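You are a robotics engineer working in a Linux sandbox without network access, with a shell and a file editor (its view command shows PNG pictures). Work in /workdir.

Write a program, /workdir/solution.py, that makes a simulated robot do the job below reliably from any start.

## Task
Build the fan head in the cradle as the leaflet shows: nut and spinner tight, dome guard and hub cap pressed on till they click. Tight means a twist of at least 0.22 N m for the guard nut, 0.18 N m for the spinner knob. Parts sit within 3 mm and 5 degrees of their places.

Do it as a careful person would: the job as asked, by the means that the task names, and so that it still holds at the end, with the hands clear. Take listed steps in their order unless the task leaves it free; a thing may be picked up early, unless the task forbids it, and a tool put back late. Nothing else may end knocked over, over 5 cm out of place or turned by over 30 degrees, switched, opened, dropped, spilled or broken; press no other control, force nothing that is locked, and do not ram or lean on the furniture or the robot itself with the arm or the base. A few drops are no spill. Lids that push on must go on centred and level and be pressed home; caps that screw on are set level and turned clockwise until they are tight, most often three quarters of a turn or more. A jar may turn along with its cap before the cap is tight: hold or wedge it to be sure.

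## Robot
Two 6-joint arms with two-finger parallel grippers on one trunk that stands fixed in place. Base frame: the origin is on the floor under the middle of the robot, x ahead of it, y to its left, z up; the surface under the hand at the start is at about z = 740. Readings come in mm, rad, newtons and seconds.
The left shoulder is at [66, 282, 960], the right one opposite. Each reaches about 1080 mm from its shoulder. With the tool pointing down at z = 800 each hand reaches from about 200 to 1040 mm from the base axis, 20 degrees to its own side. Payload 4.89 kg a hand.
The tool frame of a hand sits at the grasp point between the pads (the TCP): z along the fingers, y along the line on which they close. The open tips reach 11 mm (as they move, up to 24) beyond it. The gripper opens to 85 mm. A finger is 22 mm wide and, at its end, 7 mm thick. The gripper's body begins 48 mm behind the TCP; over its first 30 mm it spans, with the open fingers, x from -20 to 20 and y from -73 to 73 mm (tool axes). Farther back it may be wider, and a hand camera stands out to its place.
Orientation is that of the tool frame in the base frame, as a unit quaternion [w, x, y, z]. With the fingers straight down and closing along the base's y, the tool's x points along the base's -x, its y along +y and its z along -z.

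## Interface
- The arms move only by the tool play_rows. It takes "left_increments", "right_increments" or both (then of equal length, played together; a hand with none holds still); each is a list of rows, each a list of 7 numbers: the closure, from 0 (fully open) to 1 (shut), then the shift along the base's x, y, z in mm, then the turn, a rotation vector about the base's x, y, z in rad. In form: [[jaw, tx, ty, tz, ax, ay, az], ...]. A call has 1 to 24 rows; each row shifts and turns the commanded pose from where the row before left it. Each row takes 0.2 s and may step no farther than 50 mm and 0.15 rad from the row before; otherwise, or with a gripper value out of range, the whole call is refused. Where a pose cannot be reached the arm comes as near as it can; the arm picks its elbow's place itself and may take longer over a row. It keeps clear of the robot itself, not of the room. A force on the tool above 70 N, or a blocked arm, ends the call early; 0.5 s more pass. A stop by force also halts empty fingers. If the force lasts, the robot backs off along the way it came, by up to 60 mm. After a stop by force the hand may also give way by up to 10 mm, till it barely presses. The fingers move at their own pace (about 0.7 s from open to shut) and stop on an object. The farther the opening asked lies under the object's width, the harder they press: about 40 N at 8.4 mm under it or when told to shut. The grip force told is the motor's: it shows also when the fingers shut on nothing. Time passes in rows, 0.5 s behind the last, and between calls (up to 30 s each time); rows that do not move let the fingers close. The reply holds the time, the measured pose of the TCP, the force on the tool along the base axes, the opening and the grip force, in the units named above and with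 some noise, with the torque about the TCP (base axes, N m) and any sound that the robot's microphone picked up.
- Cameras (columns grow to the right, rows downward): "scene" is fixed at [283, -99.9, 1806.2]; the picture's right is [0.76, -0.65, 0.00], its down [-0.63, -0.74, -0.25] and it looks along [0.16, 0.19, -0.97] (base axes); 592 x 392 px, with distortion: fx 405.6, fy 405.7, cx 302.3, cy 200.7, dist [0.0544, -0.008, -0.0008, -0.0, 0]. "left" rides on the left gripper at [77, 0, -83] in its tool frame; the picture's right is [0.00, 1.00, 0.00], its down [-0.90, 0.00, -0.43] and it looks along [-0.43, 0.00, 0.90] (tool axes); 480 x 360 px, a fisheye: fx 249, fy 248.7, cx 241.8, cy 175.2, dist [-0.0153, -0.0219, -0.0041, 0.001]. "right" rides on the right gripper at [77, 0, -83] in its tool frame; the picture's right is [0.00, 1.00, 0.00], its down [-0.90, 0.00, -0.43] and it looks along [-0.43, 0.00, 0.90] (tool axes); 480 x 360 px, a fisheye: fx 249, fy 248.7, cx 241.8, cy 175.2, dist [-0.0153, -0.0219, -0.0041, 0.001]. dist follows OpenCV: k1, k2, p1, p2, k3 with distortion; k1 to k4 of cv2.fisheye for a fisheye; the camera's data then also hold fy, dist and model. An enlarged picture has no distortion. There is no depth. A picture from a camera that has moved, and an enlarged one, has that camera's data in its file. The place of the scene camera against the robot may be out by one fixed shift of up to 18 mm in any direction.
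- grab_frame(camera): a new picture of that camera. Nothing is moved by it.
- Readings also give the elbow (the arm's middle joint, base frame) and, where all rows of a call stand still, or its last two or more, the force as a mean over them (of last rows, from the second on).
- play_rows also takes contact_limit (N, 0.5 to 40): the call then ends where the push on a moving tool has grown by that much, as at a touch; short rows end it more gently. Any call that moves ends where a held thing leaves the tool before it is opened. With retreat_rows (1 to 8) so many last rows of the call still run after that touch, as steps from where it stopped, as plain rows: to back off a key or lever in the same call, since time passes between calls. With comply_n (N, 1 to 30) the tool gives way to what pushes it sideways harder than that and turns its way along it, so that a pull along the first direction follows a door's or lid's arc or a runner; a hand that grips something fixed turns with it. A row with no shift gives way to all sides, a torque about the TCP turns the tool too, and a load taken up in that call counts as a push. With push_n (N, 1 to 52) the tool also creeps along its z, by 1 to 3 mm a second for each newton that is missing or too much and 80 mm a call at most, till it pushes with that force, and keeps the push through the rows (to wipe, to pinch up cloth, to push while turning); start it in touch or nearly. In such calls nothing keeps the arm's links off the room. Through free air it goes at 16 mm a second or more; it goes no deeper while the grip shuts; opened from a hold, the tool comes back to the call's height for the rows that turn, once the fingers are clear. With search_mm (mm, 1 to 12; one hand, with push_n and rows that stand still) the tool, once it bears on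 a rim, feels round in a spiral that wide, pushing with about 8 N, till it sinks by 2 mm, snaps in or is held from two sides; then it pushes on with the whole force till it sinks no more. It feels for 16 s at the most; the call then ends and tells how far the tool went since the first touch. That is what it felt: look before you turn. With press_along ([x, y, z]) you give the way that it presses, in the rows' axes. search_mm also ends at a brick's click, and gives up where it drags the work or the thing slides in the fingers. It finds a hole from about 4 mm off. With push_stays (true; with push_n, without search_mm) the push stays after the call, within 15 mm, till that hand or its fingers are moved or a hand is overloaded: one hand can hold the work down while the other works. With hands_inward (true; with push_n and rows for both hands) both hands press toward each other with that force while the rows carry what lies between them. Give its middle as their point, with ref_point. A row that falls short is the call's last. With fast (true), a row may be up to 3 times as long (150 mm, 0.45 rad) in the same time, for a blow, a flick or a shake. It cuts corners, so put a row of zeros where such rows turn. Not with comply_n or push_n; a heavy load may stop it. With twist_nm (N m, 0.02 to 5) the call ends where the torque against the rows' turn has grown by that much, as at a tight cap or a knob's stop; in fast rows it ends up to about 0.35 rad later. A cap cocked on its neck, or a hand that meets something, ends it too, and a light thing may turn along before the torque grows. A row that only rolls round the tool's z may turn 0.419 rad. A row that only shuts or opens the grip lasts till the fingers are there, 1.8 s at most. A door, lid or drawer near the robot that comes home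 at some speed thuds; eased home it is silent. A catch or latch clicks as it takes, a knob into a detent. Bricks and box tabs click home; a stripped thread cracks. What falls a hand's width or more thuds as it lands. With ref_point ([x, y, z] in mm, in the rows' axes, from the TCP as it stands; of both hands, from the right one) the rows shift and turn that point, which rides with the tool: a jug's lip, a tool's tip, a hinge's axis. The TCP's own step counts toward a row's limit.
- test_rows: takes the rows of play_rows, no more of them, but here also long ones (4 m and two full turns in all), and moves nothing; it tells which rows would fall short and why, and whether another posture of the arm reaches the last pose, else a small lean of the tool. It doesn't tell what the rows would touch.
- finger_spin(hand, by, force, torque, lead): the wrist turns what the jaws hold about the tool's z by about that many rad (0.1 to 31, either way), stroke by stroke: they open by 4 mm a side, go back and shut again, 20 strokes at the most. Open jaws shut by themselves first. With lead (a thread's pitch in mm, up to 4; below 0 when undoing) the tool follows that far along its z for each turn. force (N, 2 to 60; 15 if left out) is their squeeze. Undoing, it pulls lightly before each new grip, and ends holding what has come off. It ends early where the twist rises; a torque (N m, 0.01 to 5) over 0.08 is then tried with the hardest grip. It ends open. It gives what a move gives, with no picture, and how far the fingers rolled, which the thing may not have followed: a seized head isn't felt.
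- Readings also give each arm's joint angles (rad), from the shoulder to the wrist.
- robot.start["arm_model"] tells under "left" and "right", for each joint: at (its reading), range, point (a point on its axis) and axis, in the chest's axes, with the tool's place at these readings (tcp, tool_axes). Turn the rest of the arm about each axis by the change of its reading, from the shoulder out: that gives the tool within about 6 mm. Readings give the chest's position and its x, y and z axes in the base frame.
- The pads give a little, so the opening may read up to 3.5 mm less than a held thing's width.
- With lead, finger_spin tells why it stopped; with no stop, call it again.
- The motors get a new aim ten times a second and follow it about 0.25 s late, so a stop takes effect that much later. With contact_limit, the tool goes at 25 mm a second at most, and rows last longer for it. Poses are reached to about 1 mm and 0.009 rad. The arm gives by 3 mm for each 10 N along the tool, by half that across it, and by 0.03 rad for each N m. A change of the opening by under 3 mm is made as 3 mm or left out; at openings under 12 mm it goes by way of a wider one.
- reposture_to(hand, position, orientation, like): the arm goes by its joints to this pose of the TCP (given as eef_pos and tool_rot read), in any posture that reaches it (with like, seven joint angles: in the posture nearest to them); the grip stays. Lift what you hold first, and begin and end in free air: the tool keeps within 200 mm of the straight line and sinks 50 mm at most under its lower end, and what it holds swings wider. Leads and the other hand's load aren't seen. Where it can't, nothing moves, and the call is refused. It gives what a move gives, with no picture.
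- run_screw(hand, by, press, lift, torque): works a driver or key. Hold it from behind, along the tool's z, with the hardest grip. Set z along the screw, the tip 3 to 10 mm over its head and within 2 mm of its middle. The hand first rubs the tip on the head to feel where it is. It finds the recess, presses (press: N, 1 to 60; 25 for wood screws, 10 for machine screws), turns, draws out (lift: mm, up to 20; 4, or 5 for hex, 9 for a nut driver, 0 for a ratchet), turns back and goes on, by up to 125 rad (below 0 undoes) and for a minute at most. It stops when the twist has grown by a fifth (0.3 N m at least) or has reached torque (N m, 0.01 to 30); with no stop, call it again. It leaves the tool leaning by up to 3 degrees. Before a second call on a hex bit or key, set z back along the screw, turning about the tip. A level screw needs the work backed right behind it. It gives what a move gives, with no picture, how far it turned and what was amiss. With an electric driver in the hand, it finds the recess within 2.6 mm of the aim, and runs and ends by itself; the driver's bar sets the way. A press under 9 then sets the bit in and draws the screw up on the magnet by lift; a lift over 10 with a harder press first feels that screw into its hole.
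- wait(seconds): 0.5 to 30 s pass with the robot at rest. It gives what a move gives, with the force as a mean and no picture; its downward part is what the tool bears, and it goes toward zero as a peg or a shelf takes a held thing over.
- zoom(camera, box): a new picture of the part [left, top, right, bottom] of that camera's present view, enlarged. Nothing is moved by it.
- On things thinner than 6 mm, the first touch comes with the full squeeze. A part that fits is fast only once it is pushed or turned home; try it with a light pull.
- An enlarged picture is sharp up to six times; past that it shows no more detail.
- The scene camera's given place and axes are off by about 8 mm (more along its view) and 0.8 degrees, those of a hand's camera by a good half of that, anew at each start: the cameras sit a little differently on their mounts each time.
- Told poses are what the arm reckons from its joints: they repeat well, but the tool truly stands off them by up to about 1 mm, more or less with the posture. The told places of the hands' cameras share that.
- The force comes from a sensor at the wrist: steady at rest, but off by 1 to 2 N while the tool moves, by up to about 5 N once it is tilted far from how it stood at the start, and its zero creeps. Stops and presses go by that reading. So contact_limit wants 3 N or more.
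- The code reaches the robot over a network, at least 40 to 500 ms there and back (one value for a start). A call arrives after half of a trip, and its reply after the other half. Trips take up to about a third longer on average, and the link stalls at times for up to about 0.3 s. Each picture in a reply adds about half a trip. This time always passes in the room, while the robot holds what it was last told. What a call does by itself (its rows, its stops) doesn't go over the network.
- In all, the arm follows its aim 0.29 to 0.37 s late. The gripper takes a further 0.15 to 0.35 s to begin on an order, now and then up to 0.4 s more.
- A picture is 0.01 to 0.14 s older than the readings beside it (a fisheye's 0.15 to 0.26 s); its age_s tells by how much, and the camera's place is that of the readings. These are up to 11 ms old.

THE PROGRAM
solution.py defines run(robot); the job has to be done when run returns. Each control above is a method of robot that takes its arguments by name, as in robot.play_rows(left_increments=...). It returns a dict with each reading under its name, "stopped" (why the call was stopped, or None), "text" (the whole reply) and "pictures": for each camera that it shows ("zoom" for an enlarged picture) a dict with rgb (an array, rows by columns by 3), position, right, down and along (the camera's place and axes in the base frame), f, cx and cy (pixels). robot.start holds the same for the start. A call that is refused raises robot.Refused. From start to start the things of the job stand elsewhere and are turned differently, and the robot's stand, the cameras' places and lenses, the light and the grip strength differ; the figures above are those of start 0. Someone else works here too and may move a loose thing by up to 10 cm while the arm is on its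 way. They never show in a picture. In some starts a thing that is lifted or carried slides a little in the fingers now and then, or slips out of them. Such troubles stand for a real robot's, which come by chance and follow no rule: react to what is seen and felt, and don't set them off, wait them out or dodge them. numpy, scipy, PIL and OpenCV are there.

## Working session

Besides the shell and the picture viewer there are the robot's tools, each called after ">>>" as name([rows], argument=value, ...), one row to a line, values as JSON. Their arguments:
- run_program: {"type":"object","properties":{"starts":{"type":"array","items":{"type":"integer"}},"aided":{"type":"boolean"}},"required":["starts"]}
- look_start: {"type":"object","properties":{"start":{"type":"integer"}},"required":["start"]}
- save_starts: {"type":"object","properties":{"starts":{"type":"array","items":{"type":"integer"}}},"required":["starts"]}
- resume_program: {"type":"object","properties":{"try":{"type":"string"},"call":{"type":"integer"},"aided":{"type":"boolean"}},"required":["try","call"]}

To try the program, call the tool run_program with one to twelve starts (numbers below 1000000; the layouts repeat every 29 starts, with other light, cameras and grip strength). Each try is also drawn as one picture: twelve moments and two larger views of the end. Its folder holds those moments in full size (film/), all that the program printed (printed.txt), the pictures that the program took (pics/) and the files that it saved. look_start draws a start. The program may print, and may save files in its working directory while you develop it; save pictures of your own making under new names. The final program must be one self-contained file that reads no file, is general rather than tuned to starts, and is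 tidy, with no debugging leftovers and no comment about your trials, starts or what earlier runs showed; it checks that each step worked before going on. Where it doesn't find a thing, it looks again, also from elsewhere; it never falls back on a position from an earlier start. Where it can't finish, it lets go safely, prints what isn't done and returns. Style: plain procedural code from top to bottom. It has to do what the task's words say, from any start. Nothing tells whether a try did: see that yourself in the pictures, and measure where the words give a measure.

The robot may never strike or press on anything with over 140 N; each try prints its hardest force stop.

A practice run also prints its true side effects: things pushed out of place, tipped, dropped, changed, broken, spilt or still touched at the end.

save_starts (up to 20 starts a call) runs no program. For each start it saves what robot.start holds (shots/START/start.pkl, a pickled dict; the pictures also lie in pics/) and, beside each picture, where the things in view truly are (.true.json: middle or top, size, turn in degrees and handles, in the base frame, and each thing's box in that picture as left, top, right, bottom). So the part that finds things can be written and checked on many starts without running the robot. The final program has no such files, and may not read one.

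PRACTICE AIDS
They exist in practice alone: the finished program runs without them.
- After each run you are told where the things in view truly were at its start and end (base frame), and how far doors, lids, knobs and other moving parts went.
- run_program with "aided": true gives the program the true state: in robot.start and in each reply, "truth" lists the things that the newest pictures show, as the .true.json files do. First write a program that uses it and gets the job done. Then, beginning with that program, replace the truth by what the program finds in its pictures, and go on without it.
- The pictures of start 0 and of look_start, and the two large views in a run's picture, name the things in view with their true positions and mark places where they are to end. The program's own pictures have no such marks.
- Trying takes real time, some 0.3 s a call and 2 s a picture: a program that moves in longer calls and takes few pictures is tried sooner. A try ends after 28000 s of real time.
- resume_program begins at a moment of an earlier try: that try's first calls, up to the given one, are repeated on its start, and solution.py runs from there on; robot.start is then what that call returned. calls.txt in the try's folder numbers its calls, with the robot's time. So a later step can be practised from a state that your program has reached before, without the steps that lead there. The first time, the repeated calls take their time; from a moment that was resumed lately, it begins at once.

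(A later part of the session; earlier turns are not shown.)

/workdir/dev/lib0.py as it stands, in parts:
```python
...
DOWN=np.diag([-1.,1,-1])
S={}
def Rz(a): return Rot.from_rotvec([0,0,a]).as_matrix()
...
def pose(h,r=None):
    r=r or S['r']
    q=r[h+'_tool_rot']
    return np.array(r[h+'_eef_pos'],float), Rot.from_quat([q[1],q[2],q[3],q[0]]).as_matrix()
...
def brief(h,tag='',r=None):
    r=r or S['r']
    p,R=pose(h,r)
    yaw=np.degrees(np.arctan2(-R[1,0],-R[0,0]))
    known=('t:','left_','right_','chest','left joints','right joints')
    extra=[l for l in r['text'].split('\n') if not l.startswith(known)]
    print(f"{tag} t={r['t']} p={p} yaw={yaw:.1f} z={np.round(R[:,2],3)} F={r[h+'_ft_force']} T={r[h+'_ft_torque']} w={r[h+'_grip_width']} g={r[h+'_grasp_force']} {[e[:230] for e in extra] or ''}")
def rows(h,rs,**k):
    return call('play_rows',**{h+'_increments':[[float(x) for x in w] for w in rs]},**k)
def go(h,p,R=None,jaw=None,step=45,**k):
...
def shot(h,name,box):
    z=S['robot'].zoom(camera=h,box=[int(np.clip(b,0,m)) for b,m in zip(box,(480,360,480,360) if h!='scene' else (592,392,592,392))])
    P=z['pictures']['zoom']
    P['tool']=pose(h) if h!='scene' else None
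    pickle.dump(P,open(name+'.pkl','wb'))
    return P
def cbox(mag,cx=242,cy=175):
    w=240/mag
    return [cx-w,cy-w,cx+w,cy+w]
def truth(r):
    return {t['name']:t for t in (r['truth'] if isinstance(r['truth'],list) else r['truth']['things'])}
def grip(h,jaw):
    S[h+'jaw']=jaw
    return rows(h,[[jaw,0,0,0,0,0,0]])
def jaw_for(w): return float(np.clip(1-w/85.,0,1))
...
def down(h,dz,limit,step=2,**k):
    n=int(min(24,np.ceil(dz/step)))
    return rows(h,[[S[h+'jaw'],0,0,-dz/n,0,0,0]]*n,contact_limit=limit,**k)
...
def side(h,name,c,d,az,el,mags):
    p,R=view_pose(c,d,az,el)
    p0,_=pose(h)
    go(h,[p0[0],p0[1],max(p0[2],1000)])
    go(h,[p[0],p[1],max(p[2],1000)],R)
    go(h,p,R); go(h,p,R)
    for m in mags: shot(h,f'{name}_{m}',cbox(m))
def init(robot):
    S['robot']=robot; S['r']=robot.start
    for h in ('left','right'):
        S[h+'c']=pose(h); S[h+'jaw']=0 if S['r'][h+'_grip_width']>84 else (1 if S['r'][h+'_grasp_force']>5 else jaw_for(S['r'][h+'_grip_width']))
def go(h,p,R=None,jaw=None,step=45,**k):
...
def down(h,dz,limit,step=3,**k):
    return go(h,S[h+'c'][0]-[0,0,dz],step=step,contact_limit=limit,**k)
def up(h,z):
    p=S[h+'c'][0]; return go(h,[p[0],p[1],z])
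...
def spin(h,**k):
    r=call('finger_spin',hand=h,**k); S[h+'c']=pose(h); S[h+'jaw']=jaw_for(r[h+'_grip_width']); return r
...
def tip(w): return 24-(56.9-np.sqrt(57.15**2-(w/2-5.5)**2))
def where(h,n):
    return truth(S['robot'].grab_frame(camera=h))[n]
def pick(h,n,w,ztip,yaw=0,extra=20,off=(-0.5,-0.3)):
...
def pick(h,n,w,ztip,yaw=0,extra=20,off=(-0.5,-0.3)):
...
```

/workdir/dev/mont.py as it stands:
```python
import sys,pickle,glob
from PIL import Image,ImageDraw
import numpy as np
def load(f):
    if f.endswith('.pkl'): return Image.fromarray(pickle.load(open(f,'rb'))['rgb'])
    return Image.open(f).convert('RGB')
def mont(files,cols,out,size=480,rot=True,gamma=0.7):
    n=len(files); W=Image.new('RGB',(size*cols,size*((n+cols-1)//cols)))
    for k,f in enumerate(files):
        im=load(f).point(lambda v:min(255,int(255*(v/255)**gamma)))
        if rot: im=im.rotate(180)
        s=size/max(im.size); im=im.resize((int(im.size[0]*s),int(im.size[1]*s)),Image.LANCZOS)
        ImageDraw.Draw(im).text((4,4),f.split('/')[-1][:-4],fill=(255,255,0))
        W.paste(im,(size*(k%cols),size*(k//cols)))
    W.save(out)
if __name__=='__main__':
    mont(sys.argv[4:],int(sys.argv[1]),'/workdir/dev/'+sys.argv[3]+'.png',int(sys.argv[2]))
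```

>>> resume_program(try="013_start0", call=85, aided=true)

```text
start 0: the program ran to its end; ended at 281 s after 16 calls; force stops 0; side effects: fan nut is still touched; picture: runs/014_start0/film.png
truly, at the start (base frame, mm): fan motor middle [297.0, 148.0, 797.0], turned 149.0 degrees; bowl guard middle [477.0, 260.0, 759.0], turned -166.0 degrees; fan impeller middle [311.0, -207.0, 754.0], turned -37.0 degrees; guard nut middle [308.0, 288.0, 746.0], turned -143.0 degrees; spinner knob middle [509.0, 89.0, 748.0], turned 122.0 degrees; dome guard middle [551.0, -219.0, 769.0], turned -57.0 degrees; hub cap middle [365.0, 62.0, 746.0], turned 141.0 degrees; leaflet middle [808.0, 19.0, 873.0], turned -91.0 degrees; blue plug middle [485.0, 471.0, 747.0], turned -90.0 degrees; green plug middle [430.0, 471.0, 747.0], turned -90.0 degrees; red plug middle [375.0, 459.0, 747.0], turned -90.0 degrees
truly, at the end (base frame, mm): fan motor middle [490.0, -30.0, 805.0], turned 178.0 degrees; bowl guard middle [490.0, -31.0, 822.0], turned -169.0 degrees; fan impeller middle [311.0, -207.0, 754.0], turned -37.0 degrees; guard nut middle [490.0, -30.0, 812.0], turned -159.0 degrees; spinner knob middle [509.0, 89.0, 748.0], turned 122.0 degrees; dome guard middle [551.0, -219.0, 769.0], turned -57.0 degrees; hub cap middle [365.0, 62.0, 746.0], turned 141.0 degrees; leaflet middle [808.0, 19.0, 873.0], turned -91.0 degrees
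t the wrist rose to the torque asked for']
[0.588, 0.515, 0.0, 1.763, 2.274, 1.567, 0.264]
   TRUE guard nut ([490.0, -30.0, 812.0], -154.0, 0, [806.0, 819.0])
   TRUE fan motor ([490.0, -30.0, 805.0], -178.0, 0, [748.0, 862.0])
   TRUE bowl guard ([490.0, -30.0, 822.0], -165.0, 0, [803.0, 842.0])
back t=268.8 p=[489.6 -28.7 832.5] yaw=-47.1 z=[-0.006  0.001 -1.   ] F=[0.9, -0.5, -0.3] T=[0.07, 0.12, 0.01] w=57.6 g=0.0 
[0.588, 0.517, 0.0, 1.761, 2.271, 1.567, -0.232]
grip t=270.8 p=[489.7 -28.5 832.7] yaw=-47.0 z=[-0.006  0.001 -1.   ] F=[0.3, -0.4, -0.2] T=[0.08, 0.04, -0.01] w=38.8 g=39.3 
wait t=272.4 p=[489.8 -28.5 832.7] yaw=-47.0 z=[-0.006  0.001 -1.   ] F=[0.2, -0.6, -0.1] T=[0.13, 0.04, -0.03] w=38.8 g=39.8 
twist t=274.9 p=[489.8 -28.5 832.7] yaw=-51.3 z=[-0.008  0.002 -1.   ] F=[0.6, -0.5, -0.9] T=[0.07, 0.08, -0.05] w=38.8 g=39.2 ['stopped in row 10 (left hand): the torque grew by the amount asked; the commanded pose is now the measured one']
wait t=275.9 p=[489.8 -28.5 832.7] yaw=-51.2 z=[-0.008  0.002 -1.   ] F=[0.5, -0.6, -1.0] T=[0.09, 0.05, -0.05] w=38.8 g=39.2 
   TRUE guard nut ([490.0, -30.0, 812.0], -159.0, 0, [806.0, 819.0])
   TRUE fan motor ([490.0, -30.0, 805.0], 178.0, 0, [748.0, 862.0])
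   TRUE bowl guard ([490.0, -31.0, 822.0], -169.0, 0, [803.0, 842.0])
twist t=277.2 p=[489.8 -28.5 832.7] yaw=-51.4 z=[-0.007 -0.001 -1.   ] F=[0.8, -0.6, -0.6] T=[0.11, 0.12, -0.05] w=38.8 g=39.6 ['stopped in row 3 (left hand): the torque grew by the amount asked; the commanded pose is now the measured one']
wait t=278.3 p=[489.8 -28.5 832.7] yaw=-51.4 z=[-0.007 -0.001 -1.   ] F=[0.6, -0.6, -1.1] T=[0.09, 0.09, -0.03] w=38.8 g=39.8 
   TRUE guard nut ([490.0, -30.0, 812.0], -159.0, 0, [806.0, 819.0])
   TRUE fan motor ([490.0, -30.0, 805.0], 178.0, 0, [748.0, 862.0])
   TRUE bowl guard ([490.0, -31.0, 822.0], -169.0, 0, [803.0, 842.0])
twist t=279.4 p=[489.8 -28.5 832.7] yaw=-51.4 z=[-0.007 -0.001 -1.   ] F=[0.7, -0.7, -1.0] T=[0.1, 0.09, -0.05] w=38.8 g=39.2 ['stopped in row 3 (left hand): the torque grew by the amount asked; the commanded pose is now the measured one']
wait t=280.5 p=[489.8 -28.5 832.7] yaw=-51.4 z=[-0.007 -0.001 -1.   ] F=[1.0, -0.6, -0.9] T=[0.08, 0.1, -0.02] w=38.8 g=39.7 
   TRUE guard nut ([490.0, -30.0, 812.0], -159.0, 0, [806.0, 819.0])
   TRUE fan motor ([490.0, -30.0, 805.0], 178.0, 0, [748.0, 862.0])
   TRUE bowl guard ([490.0, -31.0, 822.0], -169.0, 0, [803.0, 842.0])
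[0.588, 0.515, 0.0, 1.761, 2.271, 1.566, -0.311]
```

```bash
cd /workdir; head -12 runs/014_start0/printed.txt; tail -20 runs/014_start0/calls.txt | tr '\n' ';'
```

```text
spin t=266.9 p=[489.6 -28.7 832.4] yaw=-18.6 z=[-0.006 -0.001 -1.   ] F=[1.0, 0.0, -0.9] T=[0.0, 0.14, -0.02] w=57.6 g=0.0 ['fingers rolled: 0.227', 'strokes: 2', 'stopped: the twist at the wrist rose to the torque asked for']
[0.588, 0.515, 0.0, 1.763, 2.274, 1.567, 0.264]
   TRUE guard nut ([490.0, -30.0, 812.0], -154.0, 0, [806.0, 819.0])
   TRUE fan motor ([490.0, -30.0, 805.0], -178.0, 0, [748.0, 862.0])
   TRUE bowl guard ([490.0, -30.0, 822.0], -165.0, 0, [803.0, 842.0])
back t=268.8 p=[489.6 -28.7 832.5] yaw=-47.1 z=[-0.006  0.001 -1.   ] F=[0.9, -0.5, -0.3] T=[0.07, 0.12, 0.01] w=57.6 g=0.0 
[0.588, 0.517, 0.0, 1.761, 2.271, 1.567, -0.232]
grip t=270.8 p=[489.7 -28.5 832.7] yaw=-47.0 z=[-0.006  0.001 -1.   ] F=[0.3, -0.4, -0.2] T=[0.08, 0.04, -0.01] w=38.8 g=39.3 
wait t=272.4 p=[489.8 -28.5 832.7] yaw=-47.0 z=[-0.006  0.001 -1.   ] F=[0.2, -0.6, -0.1] T=[0.13, 0.04, -0.03] w=38.8 g=39.8 
twist t=274.9 p=[489.8 -28.5 832.7] yaw=-51.3 z=[-0.008  0.002 -1.   ] F=[0.6, -0.5, -0.9] T=[0.07, 0.08, -0.05] w=38.8 g=39.2 ['stopped in row 10 (left hand): the torque grew by the amount asked; the commanded pose is now the measured one']
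wait t=275.9 p=[489.8 -28.5 832.7] yaw=-51.2 z=[-0.008  0.002 -1.   ] F=[0.5, -0.6, -1.0] T=[0.09, 0.05, -0.05] w=38.8 g=39.2 
   TRUE guard nut ([490.0, -30.0, 812.0], -159.0, 0, [806.0, 819.0])
82 212.3 s grab_frame;83 242.2 s finger_spin;84 242.2 s grab_frame;85 242.4 s zoom;86 243.6 s wait;87 266.9 s finger_spin;88 267.0 s grab_frame;89 267.1 s zoom;90 268.8 s play_rows;91 270.8 s play_rows;92 272.4 s wait;93 274.9 s play_rows;94 275.9 s wait;95 276.1 s grab_frame;96 277.2 s play_rows;97 278.3 s wait;98 278.4 s grab_frame;99 279.4 s play_rows;100 280.5 s wait;101 280.6 s grab_frame;
```

```bash
cd /workdir; cat > dev/e8.py <<'E'
import time
def run(robot):
    robot.start.update(robot.wait(seconds=0.5))
    init(robot)
    h='left'
    t0=time.time()
    for i in range(22):
        r=rows(h,[[1,0,0,0,0,0,-0.012 if i<12 else -0.04]]+[[1,0,0,0,0,0,0]]*2)
        print(i,r['left_joint angles'][6],r['left_ft_torque'][2],r['left_grip_width'],[l for l in r['text'].split('\n') if not l.startswith(('t:','left','right','chest'))],end=' ')
        if i%3==2:
            T=truth(robot.grab_frame(camera='left')); print(T['guard nut']['yaw'],T['fan motor']['yaw'],end='')
        print()
    print(time.time()-t0)
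E
cat dev/lib0.py dev/e8.py > solution.py
```

```text
(no output)
```

>>> resume_program(try="014_start0", call=101, aided=true)

```text
start 0: the program ran to its end; ended at 313 s after 30 calls; force stops 0; side effects: fan nut is still touched; picture: runs/015_start0/film.png
truly, at the start (base frame, mm): fan motor middle [297.0, 148.0, 797.0], turned 149.0 degrees; bowl guard middle [477.0, 260.0, 759.0], turned -166.0 degrees; fan impeller middle [311.0, -207.0, 754.0], turned -37.0 degrees; guard nut middle [308.0, 288.0, 746.0], turned -143.0 degrees; spinner knob middle [509.0, 89.0, 748.0], turned 122.0 degrees; dome guard middle [551.0, -219.0, 769.0], turned -57.0 degrees; hub cap middle [365.0, 62.0, 746.0], turned 141.0 degrees; leaflet middle [808.0, 19.0, 873.0], turned -91.0 degrees; blue plug middle [485.0, 471.0, 747.0], turned -90.0 degrees; green plug middle [430.0, 471.0, 747.0], turned -90.0 degrees; red plug middle [375.0, 459.0, 747.0], turned -90.0 degrees
truly, at the end (base frame, mm): fan motor middle [490.0, -30.0, 805.0], turned 178.0 degrees; bowl guard middle [490.0, -31.0, 822.0], turned -169.0 degrees; fan impeller middle [311.0, -207.0, 754.0], turned -37.0 degrees; guard nut middle [490.0, -30.0, 812.0], turned -171.0 degrees; spinner knob middle [509.0, 89.0, 748.0], turned 122.0 degrees; dome guard middle [551.0, -219.0, 769.0], turned -57.0 degrees; hub cap middle [365.0, 62.0, 746.0], turned 141.0 degrees; leaflet middle [808.0, 19.0, 873.0], turned -91.0 degrees
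0 -0.314 0.19 38.8 [] 
1 -0.321 0.26 38.8 [] 
2 -0.337 0.41 38.8 [] -159.0 178.0
3 -0.344 0.46 38.8 [] 
4 -0.356 0.39 38.4 [] 
5 -0.368 0.55 38.4 [] -160.0 178.0
6 -0.382 0.49 38.4 [] 
7 -0.386 0.46 38.4 [] 
8 -0.401 0.52 38.8 [] -161.0 178.0
9 -0.412 0.56 38.8 [] 
10 -0.422 0.61 38.8 [] 
11 -0.433 0.6 38.8 [] -163.0 178.0
12 -0.471 0.74 38.8 [] 
13 -0.508 0.75 38.8 [] 
14 -0.548 0.67 38.8 [] -168.0 178.0
15 -0.588 0.81 39.3 [] 
16 -0.627 0.91 39.3 [] 
17 -0.67 0.67 39.6 [] -171.0 178.0
18 -0.712 0.68 39.6 [] 
19 -0.75 0.66 40.0 [] 
20 -0.798 0.52 40.0 [] -171.0 178.0
21 -0.836 0.58 40.0 [] 
44.005818605422974
```

```bash
cd /workdir; cat > dev/e9.py <<'E'
def run(robot):
    robot.start.update(robot.wait(seconds=0.5))
    init(robot)
    up('left',1000); go('left',[490,250,1000],DOWN,0)
    side('left','watch',[490,-30,850],330,-1.57,1.25,[3])
    h='right'
    go(h,[480,-260,1000]); go(h,[400,-220,1000],DOWN)
    # how low the fingers go beside the hub
    for a in (0,15,30,45,60,75):
        R=Rz(np.radians(-37+a))@DOWN
        go(h,[311,-207,740+23+32],R,jaw_for(38))
        down(h,28,3); print(a,pose(h)[0][2]-740-tip(38)); up(h,740+23+32)
    print(where(h,'fan impeller'))
    d=pick(h,'fan impeller',32,740+20,yaw=np.radians(-37+45),extra=14,off=(0,0))
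    go(h,[490,-30,950]); shot('left','under',cbox(4,242,240))
    go(h,[490,-30,862+20+23.3+4]); brief(h,'over'); print(where(h,'fan impeller'))
    shot(h,'imp_over',[162,150,322,310]); shot('left','w0',cbox(3))
    down(h,48,5); brief(h,'down'); print(where(h,'fan impeller'))
    shot(h,'imp_down',[162,150,322,310]); shot('left','w1',cbox(3))
E
cat dev/lib0.py dev/e9.py > solution.py
```

```text
(no output)
```

>>> resume_program(try="014_start0", call=89, aided=true)

```text
start 0: the program ran to its end; ended at 329 s after 49 calls; force stops 0; side effects: fan impeller is still touched; picture: runs/016_start0/film.png
truly, at the start (base frame, mm): fan motor middle [297.0, 148.0, 797.0], turned 149.0 degrees; bowl guard middle [477.0, 260.0, 759.0], turned -166.0 degrees; fan impeller middle [311.0, -207.0, 754.0], turned -37.0 degrees; guard nut middle [308.0, 288.0, 746.0], turned -143.0 degrees; spinner knob middle [509.0, 89.0, 748.0], turned 122.0 degrees; dome guard middle [551.0, -219.0, 769.0], turned -57.0 degrees; hub cap middle [365.0, 62.0, 746.0], turned 141.0 degrees; leaflet middle [808.0, 19.0, 873.0], turned -91.0 degrees; blue plug middle [485.0, 471.0, 747.0], turned -90.0 degrees; green plug middle [430.0, 471.0, 747.0], turned -90.0 degrees; red plug middle [375.0, 459.0, 747.0], turned -90.0 degrees
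truly, at the end (base frame, mm): fan motor middle [490.0, -30.0, 805.0], turned -178.0 degrees; bowl guard middle [490.0, -30.0, 822.0], turned -165.0 degrees; fan impeller middle [490.0, -30.0, 836.0], turned -37.0 degrees; guard nut middle [490.0, -30.0, 812.0], turned -154.0 degrees; spinner knob middle [509.0, 89.0, 748.0], turned 122.0 degrees; dome guard middle [551.0, -219.0, 769.0], turned -57.0 degrees; hub cap middle [365.0, 62.0, 746.0], turned 141.0 degrees; leaflet middle [808.0, 19.0, 873.0], turned -91.0 degrees; blue plug middle [485.0, 471.0, 747.0], turned -90.0 degrees; green plug middle [430.0, 471.0, 747.0], turned -90.0 degrees; red plug middle [375.0, 459.0, 747.0], turned -90.0 degrees; yellow plug middle [320.0, 459.0, 747.0], turned -90.0 degrees
0 15.967374454290407
15 16.66737445429034
30 16.767374454290362
45 16.66737445429034
60 16.867374454290385
75 13.767374454290362
{'name': 'fan impeller', 'centre': [311.0, -207.0, 754.0], 'size': [132.0, 132.0, 28.0], 'yaw': -37.0, 'tilt': 0, 'foot_top_z': [740.0, 768.0]}
at fan impeller t=316.8 p=[ 311.3 -207.1  783.6] yaw=7.9 z=[-0.     0.002 -1.   ] F=[0.2, 0.0, 0.1] T=[0.02, 0.02, 0.02] w=46.1 g=0.1 
grip t=319.0 p=[ 311.3 -207.1  783.8] yaw=8.0 z=[ 0.002  0.002 -1.   ] F=[-0.4, 0.4, 0.1] T=[-0.09, -0.1, -0.01] w=33.7 g=39.4 
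lift t=320.5 p=[ 310.4 -206.8  949.4] yaw=7.9 z=[-0.     0.002 -1.   ] F=[-0.1, 0.3, -0.8] T=[-0.04, -0.02, -0.01] w=33.7 g=40.0 
{'name': 'fan impeller', 'centre': [310.0, -207.0, 920.0], 'size': [132.0, 132.0, 28.0], 'yaw': -37.0, 'tilt': 0, 'foot_top_z': [906.0, 934.0]}
over t=323.9 p=[489.9 -30.1 909.4] yaw=7.9 z=[ 0.002  0.004 -1.   ] F=[-0.1, 0.4, -0.3] T=[-0.04, -0.04, 0.02] w=33.7 g=39.6 
{'name': 'fan impeller', 'centre': [490.0, -30.0, 880.0], 'size': [132.0, 132.0, 28.0], 'yaw': -37.0, 'tilt': 0, 'foot_top_z': [865.0, 894.0]}
down t=328.4 p=[490.3 -29.8 865.6] yaw=8.0 z=[ 0.002  0.002 -1.   ] F=[-0.3, 0.5, 0.7] T=[-0.06, -0.1, 0.02] w=33.7 g=40.1 ["stopped in row 16 (right hand): the force on the tool changed by as much as was asked; the commanded pose now lies on the row's line, as far along as the tool got"]
{'name': 'fan impeller', 'centre': [490.0, -30.0, 836.0], 'size': [132.0, 132.0, 28.0], 'yaw': -37.0, 'tilt': 0, 'foot_top_z': [822.0, 850.0]}
```

```bash
cd /workdir/runs/016_start0; head -7 printed.txt | cut -c1-330; tail -1 calls.txt; python3 ../../dev/mont.py 3 450 m1 fan_impeller_held.pkl under.pkl imp_over.pkl w0.pkl imp_down.pkl w1.pkl
```

```text
0 15.967374454290407
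15 16.66737445429034
30 16.767374454290362
45 16.66737445429034
60 16.867374454290385
75 13.767374454290362
{'name': 'fan impeller', 'centre': [311.0, -207.0, 754.0], 'size': [132.0, 132.0, 28.0], 'yaw': -37.0, 'tilt': 0, 'foot_top_z': [740.0, 768.0]}
138 328.9 s zoom
```

View /workdir/dev/m1.png

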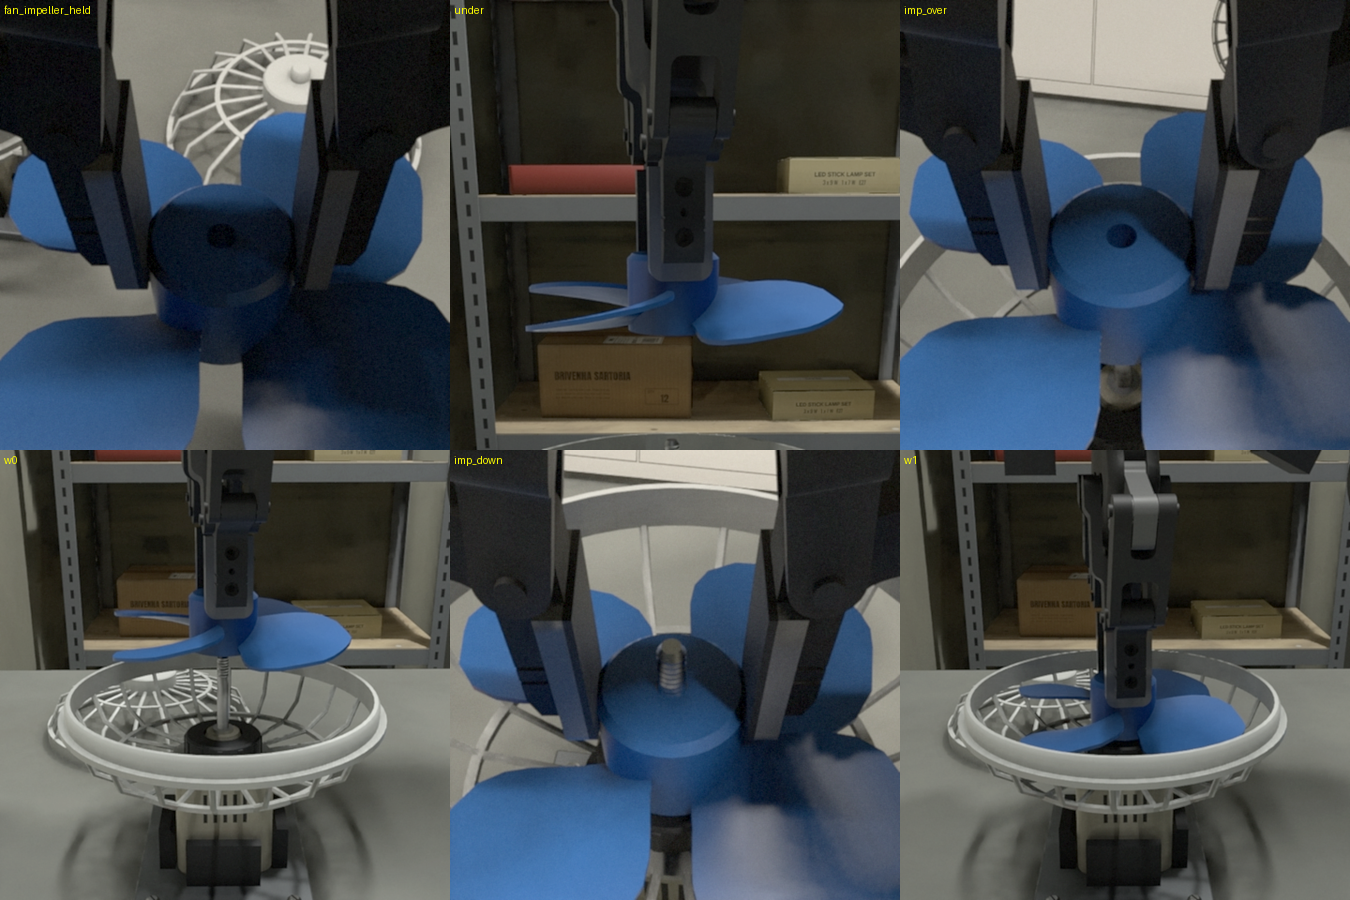

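```bash
cd /workdir; cat > dev/e10.py <<'E'
def run(robot):
    robot.start.update(robot.wait(seconds=0.5))
    init(robot)
    h='right'
    for off in ((1,0),(2,0),(0,2),(3,0),(0,-3),(0,0)):
        up(h,910); go(h,[490+off[0],-30+off[1],910])
        down(h,48,6); p,_=pose(h); t=where(h,'fan impeller'); print(off,p,S['r'][h+'_ft_force'],t['centre'],t['tilt'])
    grip(h,jaw_for(48)); up(h,980)
    d=pick(h,'spinner knob',26,742,off=(0,0))
    go(h,[490,-30,950]); 
    go(h,[490,-30,862+2+23.6+4]); brief(h,'over'); print(where(h,'spinner knob'))
    shot(h,'sp_over',[162,150,322,310]); shot('left','w0',cbox(4))
    down(h,20,5,step=2); brief(h,'down'); print(where(h,'spinner knob'))
    shot(h,'sp_down',[162,150,322,310]); shot('left','w1',cbox(4))
    go('left',[490,400,1000],DOWN)
    for i in range(3):
        r=spin(h,by=12.56,force=15,torque=0.3,lead=1.25); brief(h,'spin'); print(r['right_joint angles']); print(where(h,'spinner knob'),where(h,'fan impeller')['yaw'])
        if 'stopped:' in r['text']: break
    shot(h,'sp_spin',[162,150,322,310])
E
cat dev/lib0.py dev/e10.py > solution.py
```

```text
(no output)
```

>>> resume_program(try="016_start0", call=138, aided=true)

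```text
start 0: the program ran to its end; ended at 411 s after 83 calls; force stops 0; side effects: fan motor is still touched; picture: runs/017_start0/film.png
truly, at the start (base frame, mm): fan motor middle [297.0, 148.0, 797.0], turned 149.0 degrees; bowl guard middle [477.0, 260.0, 759.0], turned -166.0 degrees; fan impeller middle [311.0, -207.0, 754.0], turned -37.0 degrees; guard nut middle [308.0, 288.0, 746.0], turned -143.0 degrees; spinner knob middle [509.0, 89.0, 748.0], turned 122.0 degrees; dome guard middle [551.0, -219.0, 769.0], turned -57.0 degrees; hub cap middle [365.0, 62.0, 746.0], turned 141.0 degrees; leaflet middle [808.0, 19.0, 873.0], turned -91.0 degrees; blue plug middle [485.0, 471.0, 747.0], turned -90.0 degrees; green plug middle [430.0, 471.0, 747.0], turned -90.0 degrees; red plug middle [375.0, 459.0, 747.0], turned -90.0 degrees
truly, at the end (base frame, mm): fan motor middle [489.0, -31.0, 805.0], turned -180.0 degrees; bowl guard middle [490.0, -31.0, 822.0], turned -167.0 degrees; fan impeller middle [489.0, -30.0, 836.0], turned -37.0 degrees; guard nut middle [489.0, -31.0, 812.0], turned -157.0 degrees; spinner knob middle [509.0, 89.0, 748.0], turned 122.0 degrees; dome guard middle [551.0, -219.0, 769.0], turned -57.0 degrees; hub cap middle [365.0, 62.0, 746.0], turned 141.0 degrees; blue plug middle [485.0, 471.0, 747.0], turned -90.0 degrees; green plug middle [430.0, 471.0, 747.0], turned -90.0 degrees; red plug middle [375.0, 459.0, 747.0], turned -90.0 degrees; yellow plug middle [320.0, 459.0, 747.0], turned -90.0 degrees; leaflet middle [808.0, 19.0, 873.0], turned -91.0 degrees
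ked (hand on the other arm); the commanded pose is now the measured one']
at spinner knob t=392.8 p=[511.6  95.1 790.1] yaw=0.3 z=[ 0.044 -0.256 -0.966] F=[0.2, 1.9, 1.2] T=[-0.05, 0.04, -0.02] w=44.9 g=0.1 ['right hand out of reach, approached as far as the arm can: row 3 (row 3: the arm would meet the other arm; short by 3.0 mm and 0.0 rad)', 'the right wrist leant on something, up to 9 N', 'stops so far: 3', 'stopped in row 4 (left hand): the arm was blocked (hand on the other arm); the commanded pose is now the measured one']
at spinner knob t=396.2 p=[511.7  94.5 788.9] yaw=0.2 z=[ 0.045 -0.265 -0.963] F=[1.4, 9.7, 5.8] T=[-0.61, 0.14, -0.03] w=44.4 g=0.0 ['right hand out of reach, approached as far as the arm can: row 3 (row 3: the arm would meet the other arm; short by 3.0 mm and 0.0 rad)', 'the right wrist leant on something, up to 7 N', 'stops so far: 3']
grip t=398.0 p=[510.2  92.2 785.1] yaw=0.2 z=[ 0.043 -0.256 -0.966] F=[-0.4, 0.0, 0.5] T=[0.04, -0.03, 0.03] w=0.0 g=32.2 ['the right wrist leant on something, up to 9 N', 'stops so far: 3']
lift t=399.5 p=[510.2  91.7 946.2] yaw=0.2 z=[ 0.043 -0.256 -0.966] F=[-0.3, 0.2, -0.1] T=[-0.02, 0.0, -0.02] w=0.0 g=32.6 ['stops so far: 3']
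{'name': 'spinner knob', 'centre': [509.0, 89.0, 748.0], 'size': [27.0, 25.0, 16.0], 'yaw': 122.0, 'tilt': 0, 'foot_top_z': [740.0, 756.0]}
over t=402.3 p=[490.8 -29.1 890.2] yaw=0.2 z=[ 0.045 -0.254 -0.966] F=[-0.1, 0.5, 0.3] T=[-0.06, 0.0, 0.0] w=0.0 g=31.8 ['stops so far: 3']
{'name': 'spinner knob', 'centre': [509.0, 89.0, 748.0], 'size': [27.0, 25.0, 16.0], 'yaw': 122.0, 'tilt': 0, 'foot_top_z': [740.0, 756.0]}
down t=404.4 p=[490.7 -29.2 886.2] yaw=0.2 z=[ 0.045 -0.254 -0.966] F=[-0.3, -0.2, 0.9] T=[0.06, -0.02, 0.03] w=0.0 g=32.6 ['stops so far: 3', "stopped in row 5 (right hand): the force on the tool changed by as much as was asked; the commanded pose now lies on the row's line, as far along as the tool got"]
{'name': 'spinner knob', 'centre': [509.0, 89.0, 748.0], 'size': [27.0, 25.0, 16.0], 'yaw': 122.0, 'tilt': 0, 'foot_top_z': [740.0, 756.0]}
spin t=410.4 p=[490.7 -29.2 886.2] yaw=0.2 z=[ 0.045 -0.254 -0.966] F=[-0.5, -0.3, 0.7] T=[0.09, -0.05, 0.03] w=0.0 g=32.7 ['stops so far: 3', 'fingers rolled: 0.0', 'strokes: 0', 'stopped: the jaws are shut, and hold nothing']
[0.604, 0.426, 0.0, 1.728, 2.044, 1.806, 0.62]
{'name': 'spinner knob', 'centre': [509.0, 89.0, 748.0], 'size': [27.0, 25.0, 16.0], 'yaw': 122.0, 'tilt': 0, 'foot_top_z': [740.0, 756.0]} -37.0
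```

```bash
cd /workdir/runs/017_start0; head -9 printed.txt | cut -c1-330; tail -1 calls.txt; python3 ../../dev/mont.py 3 450 m1 spinner_knob_held.pkl sp_over.pkl w0.pkl sp_down.pkl w1.pkl sp_spin.pkl
```

```text
(1, 0) [490.8 -30.  865.6] [0.0, 0.3, 0.1] [490.0, -30.0, 836.0] 0
(2, 0) [491.5 -30.  865.8] [-0.8, -0.2, 0.2] [491.0, -30.0, 836.0] 1
(0, 2) [490.1 -28.8 865.9] [-1.2, -1.0, 0.6] [490.0, -29.0, 836.0] 1
(3, 0) [493.6 -29.8 905.4] [0.0, 0.0, 0.4] [493.0, -30.0, 876.0] 1
(0, -3) [490.5 -32.6 905.6] [-0.1, 0.0, 0.5] [490.0, -33.0, 876.0] 1
(0, 0) [490.5 -29.4 865.8] [0.0, 0.6, 0.5] [490.0, -30.0, 836.0] 1
at spinner knob t=369.6 p=[511.   94.5 814.2] yaw=0.0 z=[ 0.01  -0.082 -0.997] F=[-1.1, 1.8, 3.5] T=[-0.27, -0.02, -0.06] w=45.2 g=0.3 ["stopped in row 3 (right hand): the force on the tool changed by as much as was asked; the commanded pose now lies on the row's line, as far along as the tool got"]
at spinner knob t=372.9 p=[511.9  98.2 807.8] yaw=0.1 z=[ 0.022 -0.15  -0.989] F=[-0.1, 2.4, 5.4] T=[-0.31, 0.03, -0.04] w=45.2 g=0.6 ["stopped in row 3 (right hand): the force on the tool changed by as much as was asked; the commanded pose now lies on the row's line, as far along as the tool got"]
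at spinner knob t=376.1 p=[512.9  98.7 804.6] yaw=-0.3 z=[ 0.027 -0.189 -0.982] F=[-1.2, 0.6, 6.9] T=[-0.25, 0.11, -0.13] w=45.6 g=1.0 ["stopped in row 3 (right hand): the force on the tool changed by as much as was asked; the commanded pose now lies on the row's line, as far along as the tool got"]
221 410.9 s zoom
```

View /workdir/dev/m1.png

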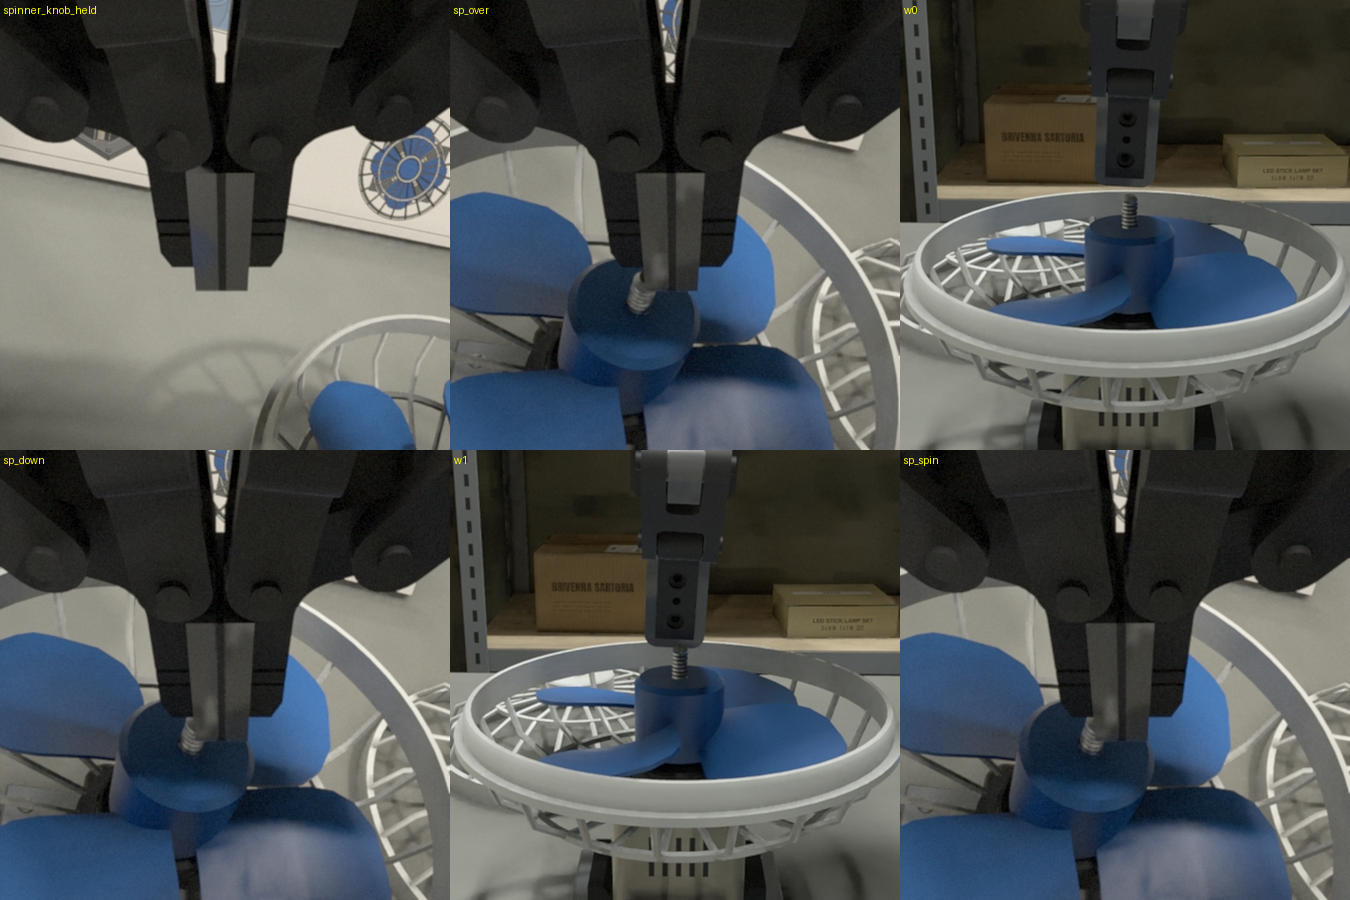

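```bash
cd /workdir; cat > dev/e10.py <<'E'
def run(robot):
    robot.start.update(robot.wait(seconds=0.5))
    init(robot)
    h='right'
    up('left',1000);go('left',[490,450,1000],DOWN)
    grip(h,jaw_for(48)); up(h,980)
    d=pick(h,'spinner knob',26,742,yaw=np.radians(-99),off=(0,0))
    go(h,[490,-30,950],DOWN); 
    for off in ((2,0),(3,0),(0,4),(0,0)):
        up(h,892)
        go(h,[490+off[0],-30+off[1],862+2+23.6+4]); brief(h,'over'); 
        down(h,20,5,step=2); brief(h,'down'); t=where(h,'spinner knob'); print(off,t['centre'],t['tilt'],t['foot_top_z'])
    shot(h,'sp_down',[162,150,322,310])
    for i in range(3):
        r=spin(h,by=12.56,force=15,torque=0.3,lead=1.25); brief(h,'spin'); print(r['right_joint angles']); print(where(h,'spinner knob'),where(h,'fan impeller')['yaw'])
        if 'stopped:' in r['text']: break
    shot(h,'sp_spin',[162,150,322,310])
E
cat dev/lib0.py dev/e10.py > solution.py
```

```text
(no output)
```

>>> resume_program(try="016_start0", call=138, aided=true)

```text
start 0: the program ran to its end; ended at 533 s after 43 calls; force stops 0; side effects: none; picture: runs/018_start0/film.png
truly, at the start (base frame, mm): fan motor middle [297.0, 148.0, 797.0], turned 149.0 degrees; bowl guard middle [477.0, 260.0, 759.0], turned -166.0 degrees; fan impeller middle [311.0, -207.0, 754.0], turned -37.0 degrees; guard nut middle [308.0, 288.0, 746.0], turned -143.0 degrees; spinner knob middle [509.0, 89.0, 748.0], turned 122.0 degrees; dome guard middle [551.0, -219.0, 769.0], turned -57.0 degrees; hub cap middle [365.0, 62.0, 746.0], turned 141.0 degrees; leaflet middle [808.0, 19.0, 873.0], turned -91.0 degrees; blue plug middle [485.0, 471.0, 747.0], turned -90.0 degrees; green plug middle [430.0, 471.0, 747.0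], turned -90.0 degrees; red plug middle [375.0, 459.0, 747.0], turned -90.0 degrees
truly, at the end (base frame, mm): fan motor middle [490.0, -30.0, 805.0], turned 178.0 degrees; bowl guard middle [490.0, -31.0, 822.0], turned -169.0 degrees; fan impeller middle [490.0, -30.0, 836.0], turned -40.0 degrees; guard nut middle [490.0, -30.0, 812.0], turned -158.0 degrees; spinner knob middle [490.0, -30.0, 858.0], turned -141.0 degrees; dome guard middle [551.0, -219.0, 769.0], turned -57.0 degrees; hub cap middle [365.0, 62.0, 746.0], turned 141.0 degrees; blue plug middle [485.0, 471.0, 747.0], turned -90.0 degrees; green plug middle [430.0, 471.0, 747.0], turned -90.0 degrees; red plug middle [375.0, 459.0, 747.0], turned -90.0 degrees; yellow plug middle [320.0, 459.0, 747.0], turned -90.0 degrees; leaflet middle [808.0, 19.0, 873.0], turned -91.0 degrees; wiring chart middle [821.0, 700.0, 908.0], turned -90.0 degrees
2.0, -30.0, 864.0] 1 [856.0, 873.0]
over t=359.3 p=[492.9 -30.7 891.9] yaw=-0.1 z=[-0.002  0.002 -1.   ] F=[0.0, 0.2, -0.6] T=[-0.01, -0.02, 0.0] w=25.7 g=39.7 
down t=360.8 p=[493.2 -30.5 887.7] yaw=-0.1 z=[-0.002  0.002 -1.   ] F=[-0.1, 0.7, 0.3] T=[-0.08, -0.03, 0.02] w=25.7 g=39.4 ["stopped in row 4 (right hand): the force on the tool changed by as much as was asked; the commanded pose now lies on the row's line, as far along as the tool got"]
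(3, 0) [493.0, -31.0, 870.0] 1 [862.0, 879.0]
over t=362.8 p=[490.5 -25.7 891.7] yaw=-0.1 z=[-0.002  0.002 -1.   ] F=[0.0, -0.1, -0.2] T=[0.02, -0.01, 0.0] w=25.7 g=39.0 
down t=364.4 p=[490.5 -25.6 887.7] yaw=-0.1 z=[-0.002  0.002 -1.   ] F=[0.3, 0.2, 0.6] T=[-0.03, 0.02, 0.01] w=25.7 g=40.0 ["stopped in row 5 (right hand): the force on the tool changed by as much as was asked; the commanded pose now lies on the row's line, as far along as the tool got"]
(0, 4) [491.0, -26.0, 870.0] 1 [862.0, 879.0]
over t=366.5 p=[489.8 -29.7 891.7] yaw=-0.1 z=[-0.002  0.002 -1.   ] F=[0.4, 0.6, -0.1] T=[-0.08, 0.06, 0.01] w=25.7 g=39.9 
down t=368.6 p=[489.6 -29.3 881.2] yaw=-0.1 z=[-0.002  0.002 -1.   ] F=[-1.1, 0.9, 0.8] T=[-0.06, -0.04, 0.0] w=25.7 g=39.6 ["stopped in row 7 (right hand): the force on the tool changed by as much as was asked; the commanded pose now lies on the row's line, as far along as the tool got"]
(0, 0) [490.0, -29.0, 864.0] 0 [856.0, 872.0]
spin t=422.2 p=[489.8 -30.  880.7] yaw=0.9 z=[-0.008  0.004 -1.   ] F=[-0.5, 0.3, -0.2] T=[-0.03, -0.08, 0.01] w=38.4 g=0.0 ['fingers rolled: 12.566', 'strokes: 6']
[0.501, 0.363, 0.0, 1.847, 2.204, 1.564, 0.485]
{'name': 'spinner knob', 'centre': [490.0, -30.0, 862.0], 'size': [27.0, 25.0, 16.0], 'yaw': -142.0, 'tilt': 0, 'foot_top_z': [854.0, 870.0]} -40.0
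spin t=476.6 p=[489.8 -30.2 879.6] yaw=1.6 z=[-0.006  0.014 -1.   ] F=[-0.1, -0.2, -0.3] T=[0.02, -0.04, 0.01] w=38.4 g=0.0 ['fingers rolled: 12.566', 'strokes: 6']
[0.497, 0.361, 0.0, 1.854, 2.217, 1.555, 0.468]
{'name': 'spinner knob', 'centre': [490.0, -30.0, 860.0], 'size': [27.0, 25.0, 16.0], 'yaw': -141.0, 'tilt': 0, 'foot_top_z': [852.0, 868.0]} -40.0
spin t=532.4 p=[491.  -30.4 880. ] yaw=2.1 z=[-0.006  0.016 -1.   ] F=[-0.3, 0.4, -0.5] T=[-0.04, -0.04, 0.0] w=38.4 g=0.0 ['fingers rolled: 12.566', 'strokes: 6']
[0.496, 0.361, 0.0, 1.854, 2.22, 1.553, 0.459]
{'name': 'spinner knob', 'centre': [490.0, -30.0, 858.0], 'size': [27.0, 25.0, 16.0], 'yaw': -141.0, 'tilt': 0, 'foot_top_z': [850.0, 866.0]} -40.0
```

```bash
cd /workdir/runs/018_start0; head -9 printed.txt | cut -c1-230; tail -1 calls.txt; python3 ../../dev/mont.py 3 450 m1 spinner_knob_held.pkl sp_down.pkl sp_spin.pkl
```

```text
at spinner knob t=345.9 p=[508.5  89.2 765.8] yaw=-98.9 z=[-0.001  0.002 -1.   ] F=[-0.2, 0.3, -0.2] T=[-0.02, -0.04, 0.01] w=45.2 g=0.0 
grip t=347.5 p=[508.5  89.2 765.8] yaw=-98.9 z=[-0.001  0.002 -1.   ] F=[-0.4, 0.4, 0.0] T=[-0.04, -0.07, 0.0] w=25.7 g=39.8 
lift t=349.2 p=[508.2  88.9 949.9] yaw=-98.9 z=[-0.001  0.002 -1.   ] F=[-0.1, 0.2, -0.7] T=[-0.02, -0.04, -0.01] w=25.7 g=39.8 
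{'name': 'spinner knob', 'centre': [508.0, 89.0, 933.0], 'size': [27.0, 25.0, 16.0], 'yaw': 121.0, 'tilt': 0, 'foot_top_z': [924.0, 941.0]}
over t=355.0 p=[491.9 -30.2 891.2] yaw=-0.1 z=[-0.002  0.002 -1.   ] F=[-0.3, 0.3, 0.0] T=[-0.03, -0.06, 0.01] w=25.7 g=39.3 
down t=357.1 p=[491.9 -29.8 881.7] yaw=-0.1 z=[-0.004  0.002 -1.   ] F=[-1.0, 0.8, 0.7] T=[-0.03, 0.03, 0.02] w=25.7 g=40.0 ["stopped in row 7 (right hand): the force on the tool changed by as much as was asked; the commanded pose
(2, 0) [492.0, -30.0, 864.0] 1 [856.0, 873.0]
over t=359.3 p=[492.9 -30.7 891.9] yaw=-0.1 z=[-0.002  0.002 -1.   ] F=[0.0, 0.2, -0.6] T=[-0.01, -0.02, 0.0] w=25.7 g=39.7 
down t=360.8 p=[493.2 -30.5 887.7] yaw=-0.1 z=[-0.002  0.002 -1.   ] F=[-0.1, 0.7, 0.3] T=[-0.08, -0.03, 0.02] w=25.7 g=39.4 ["stopped in row 4 (right hand): the force on the tool changed by as much as was asked; the commanded pos
181 532.8 s zoom
```

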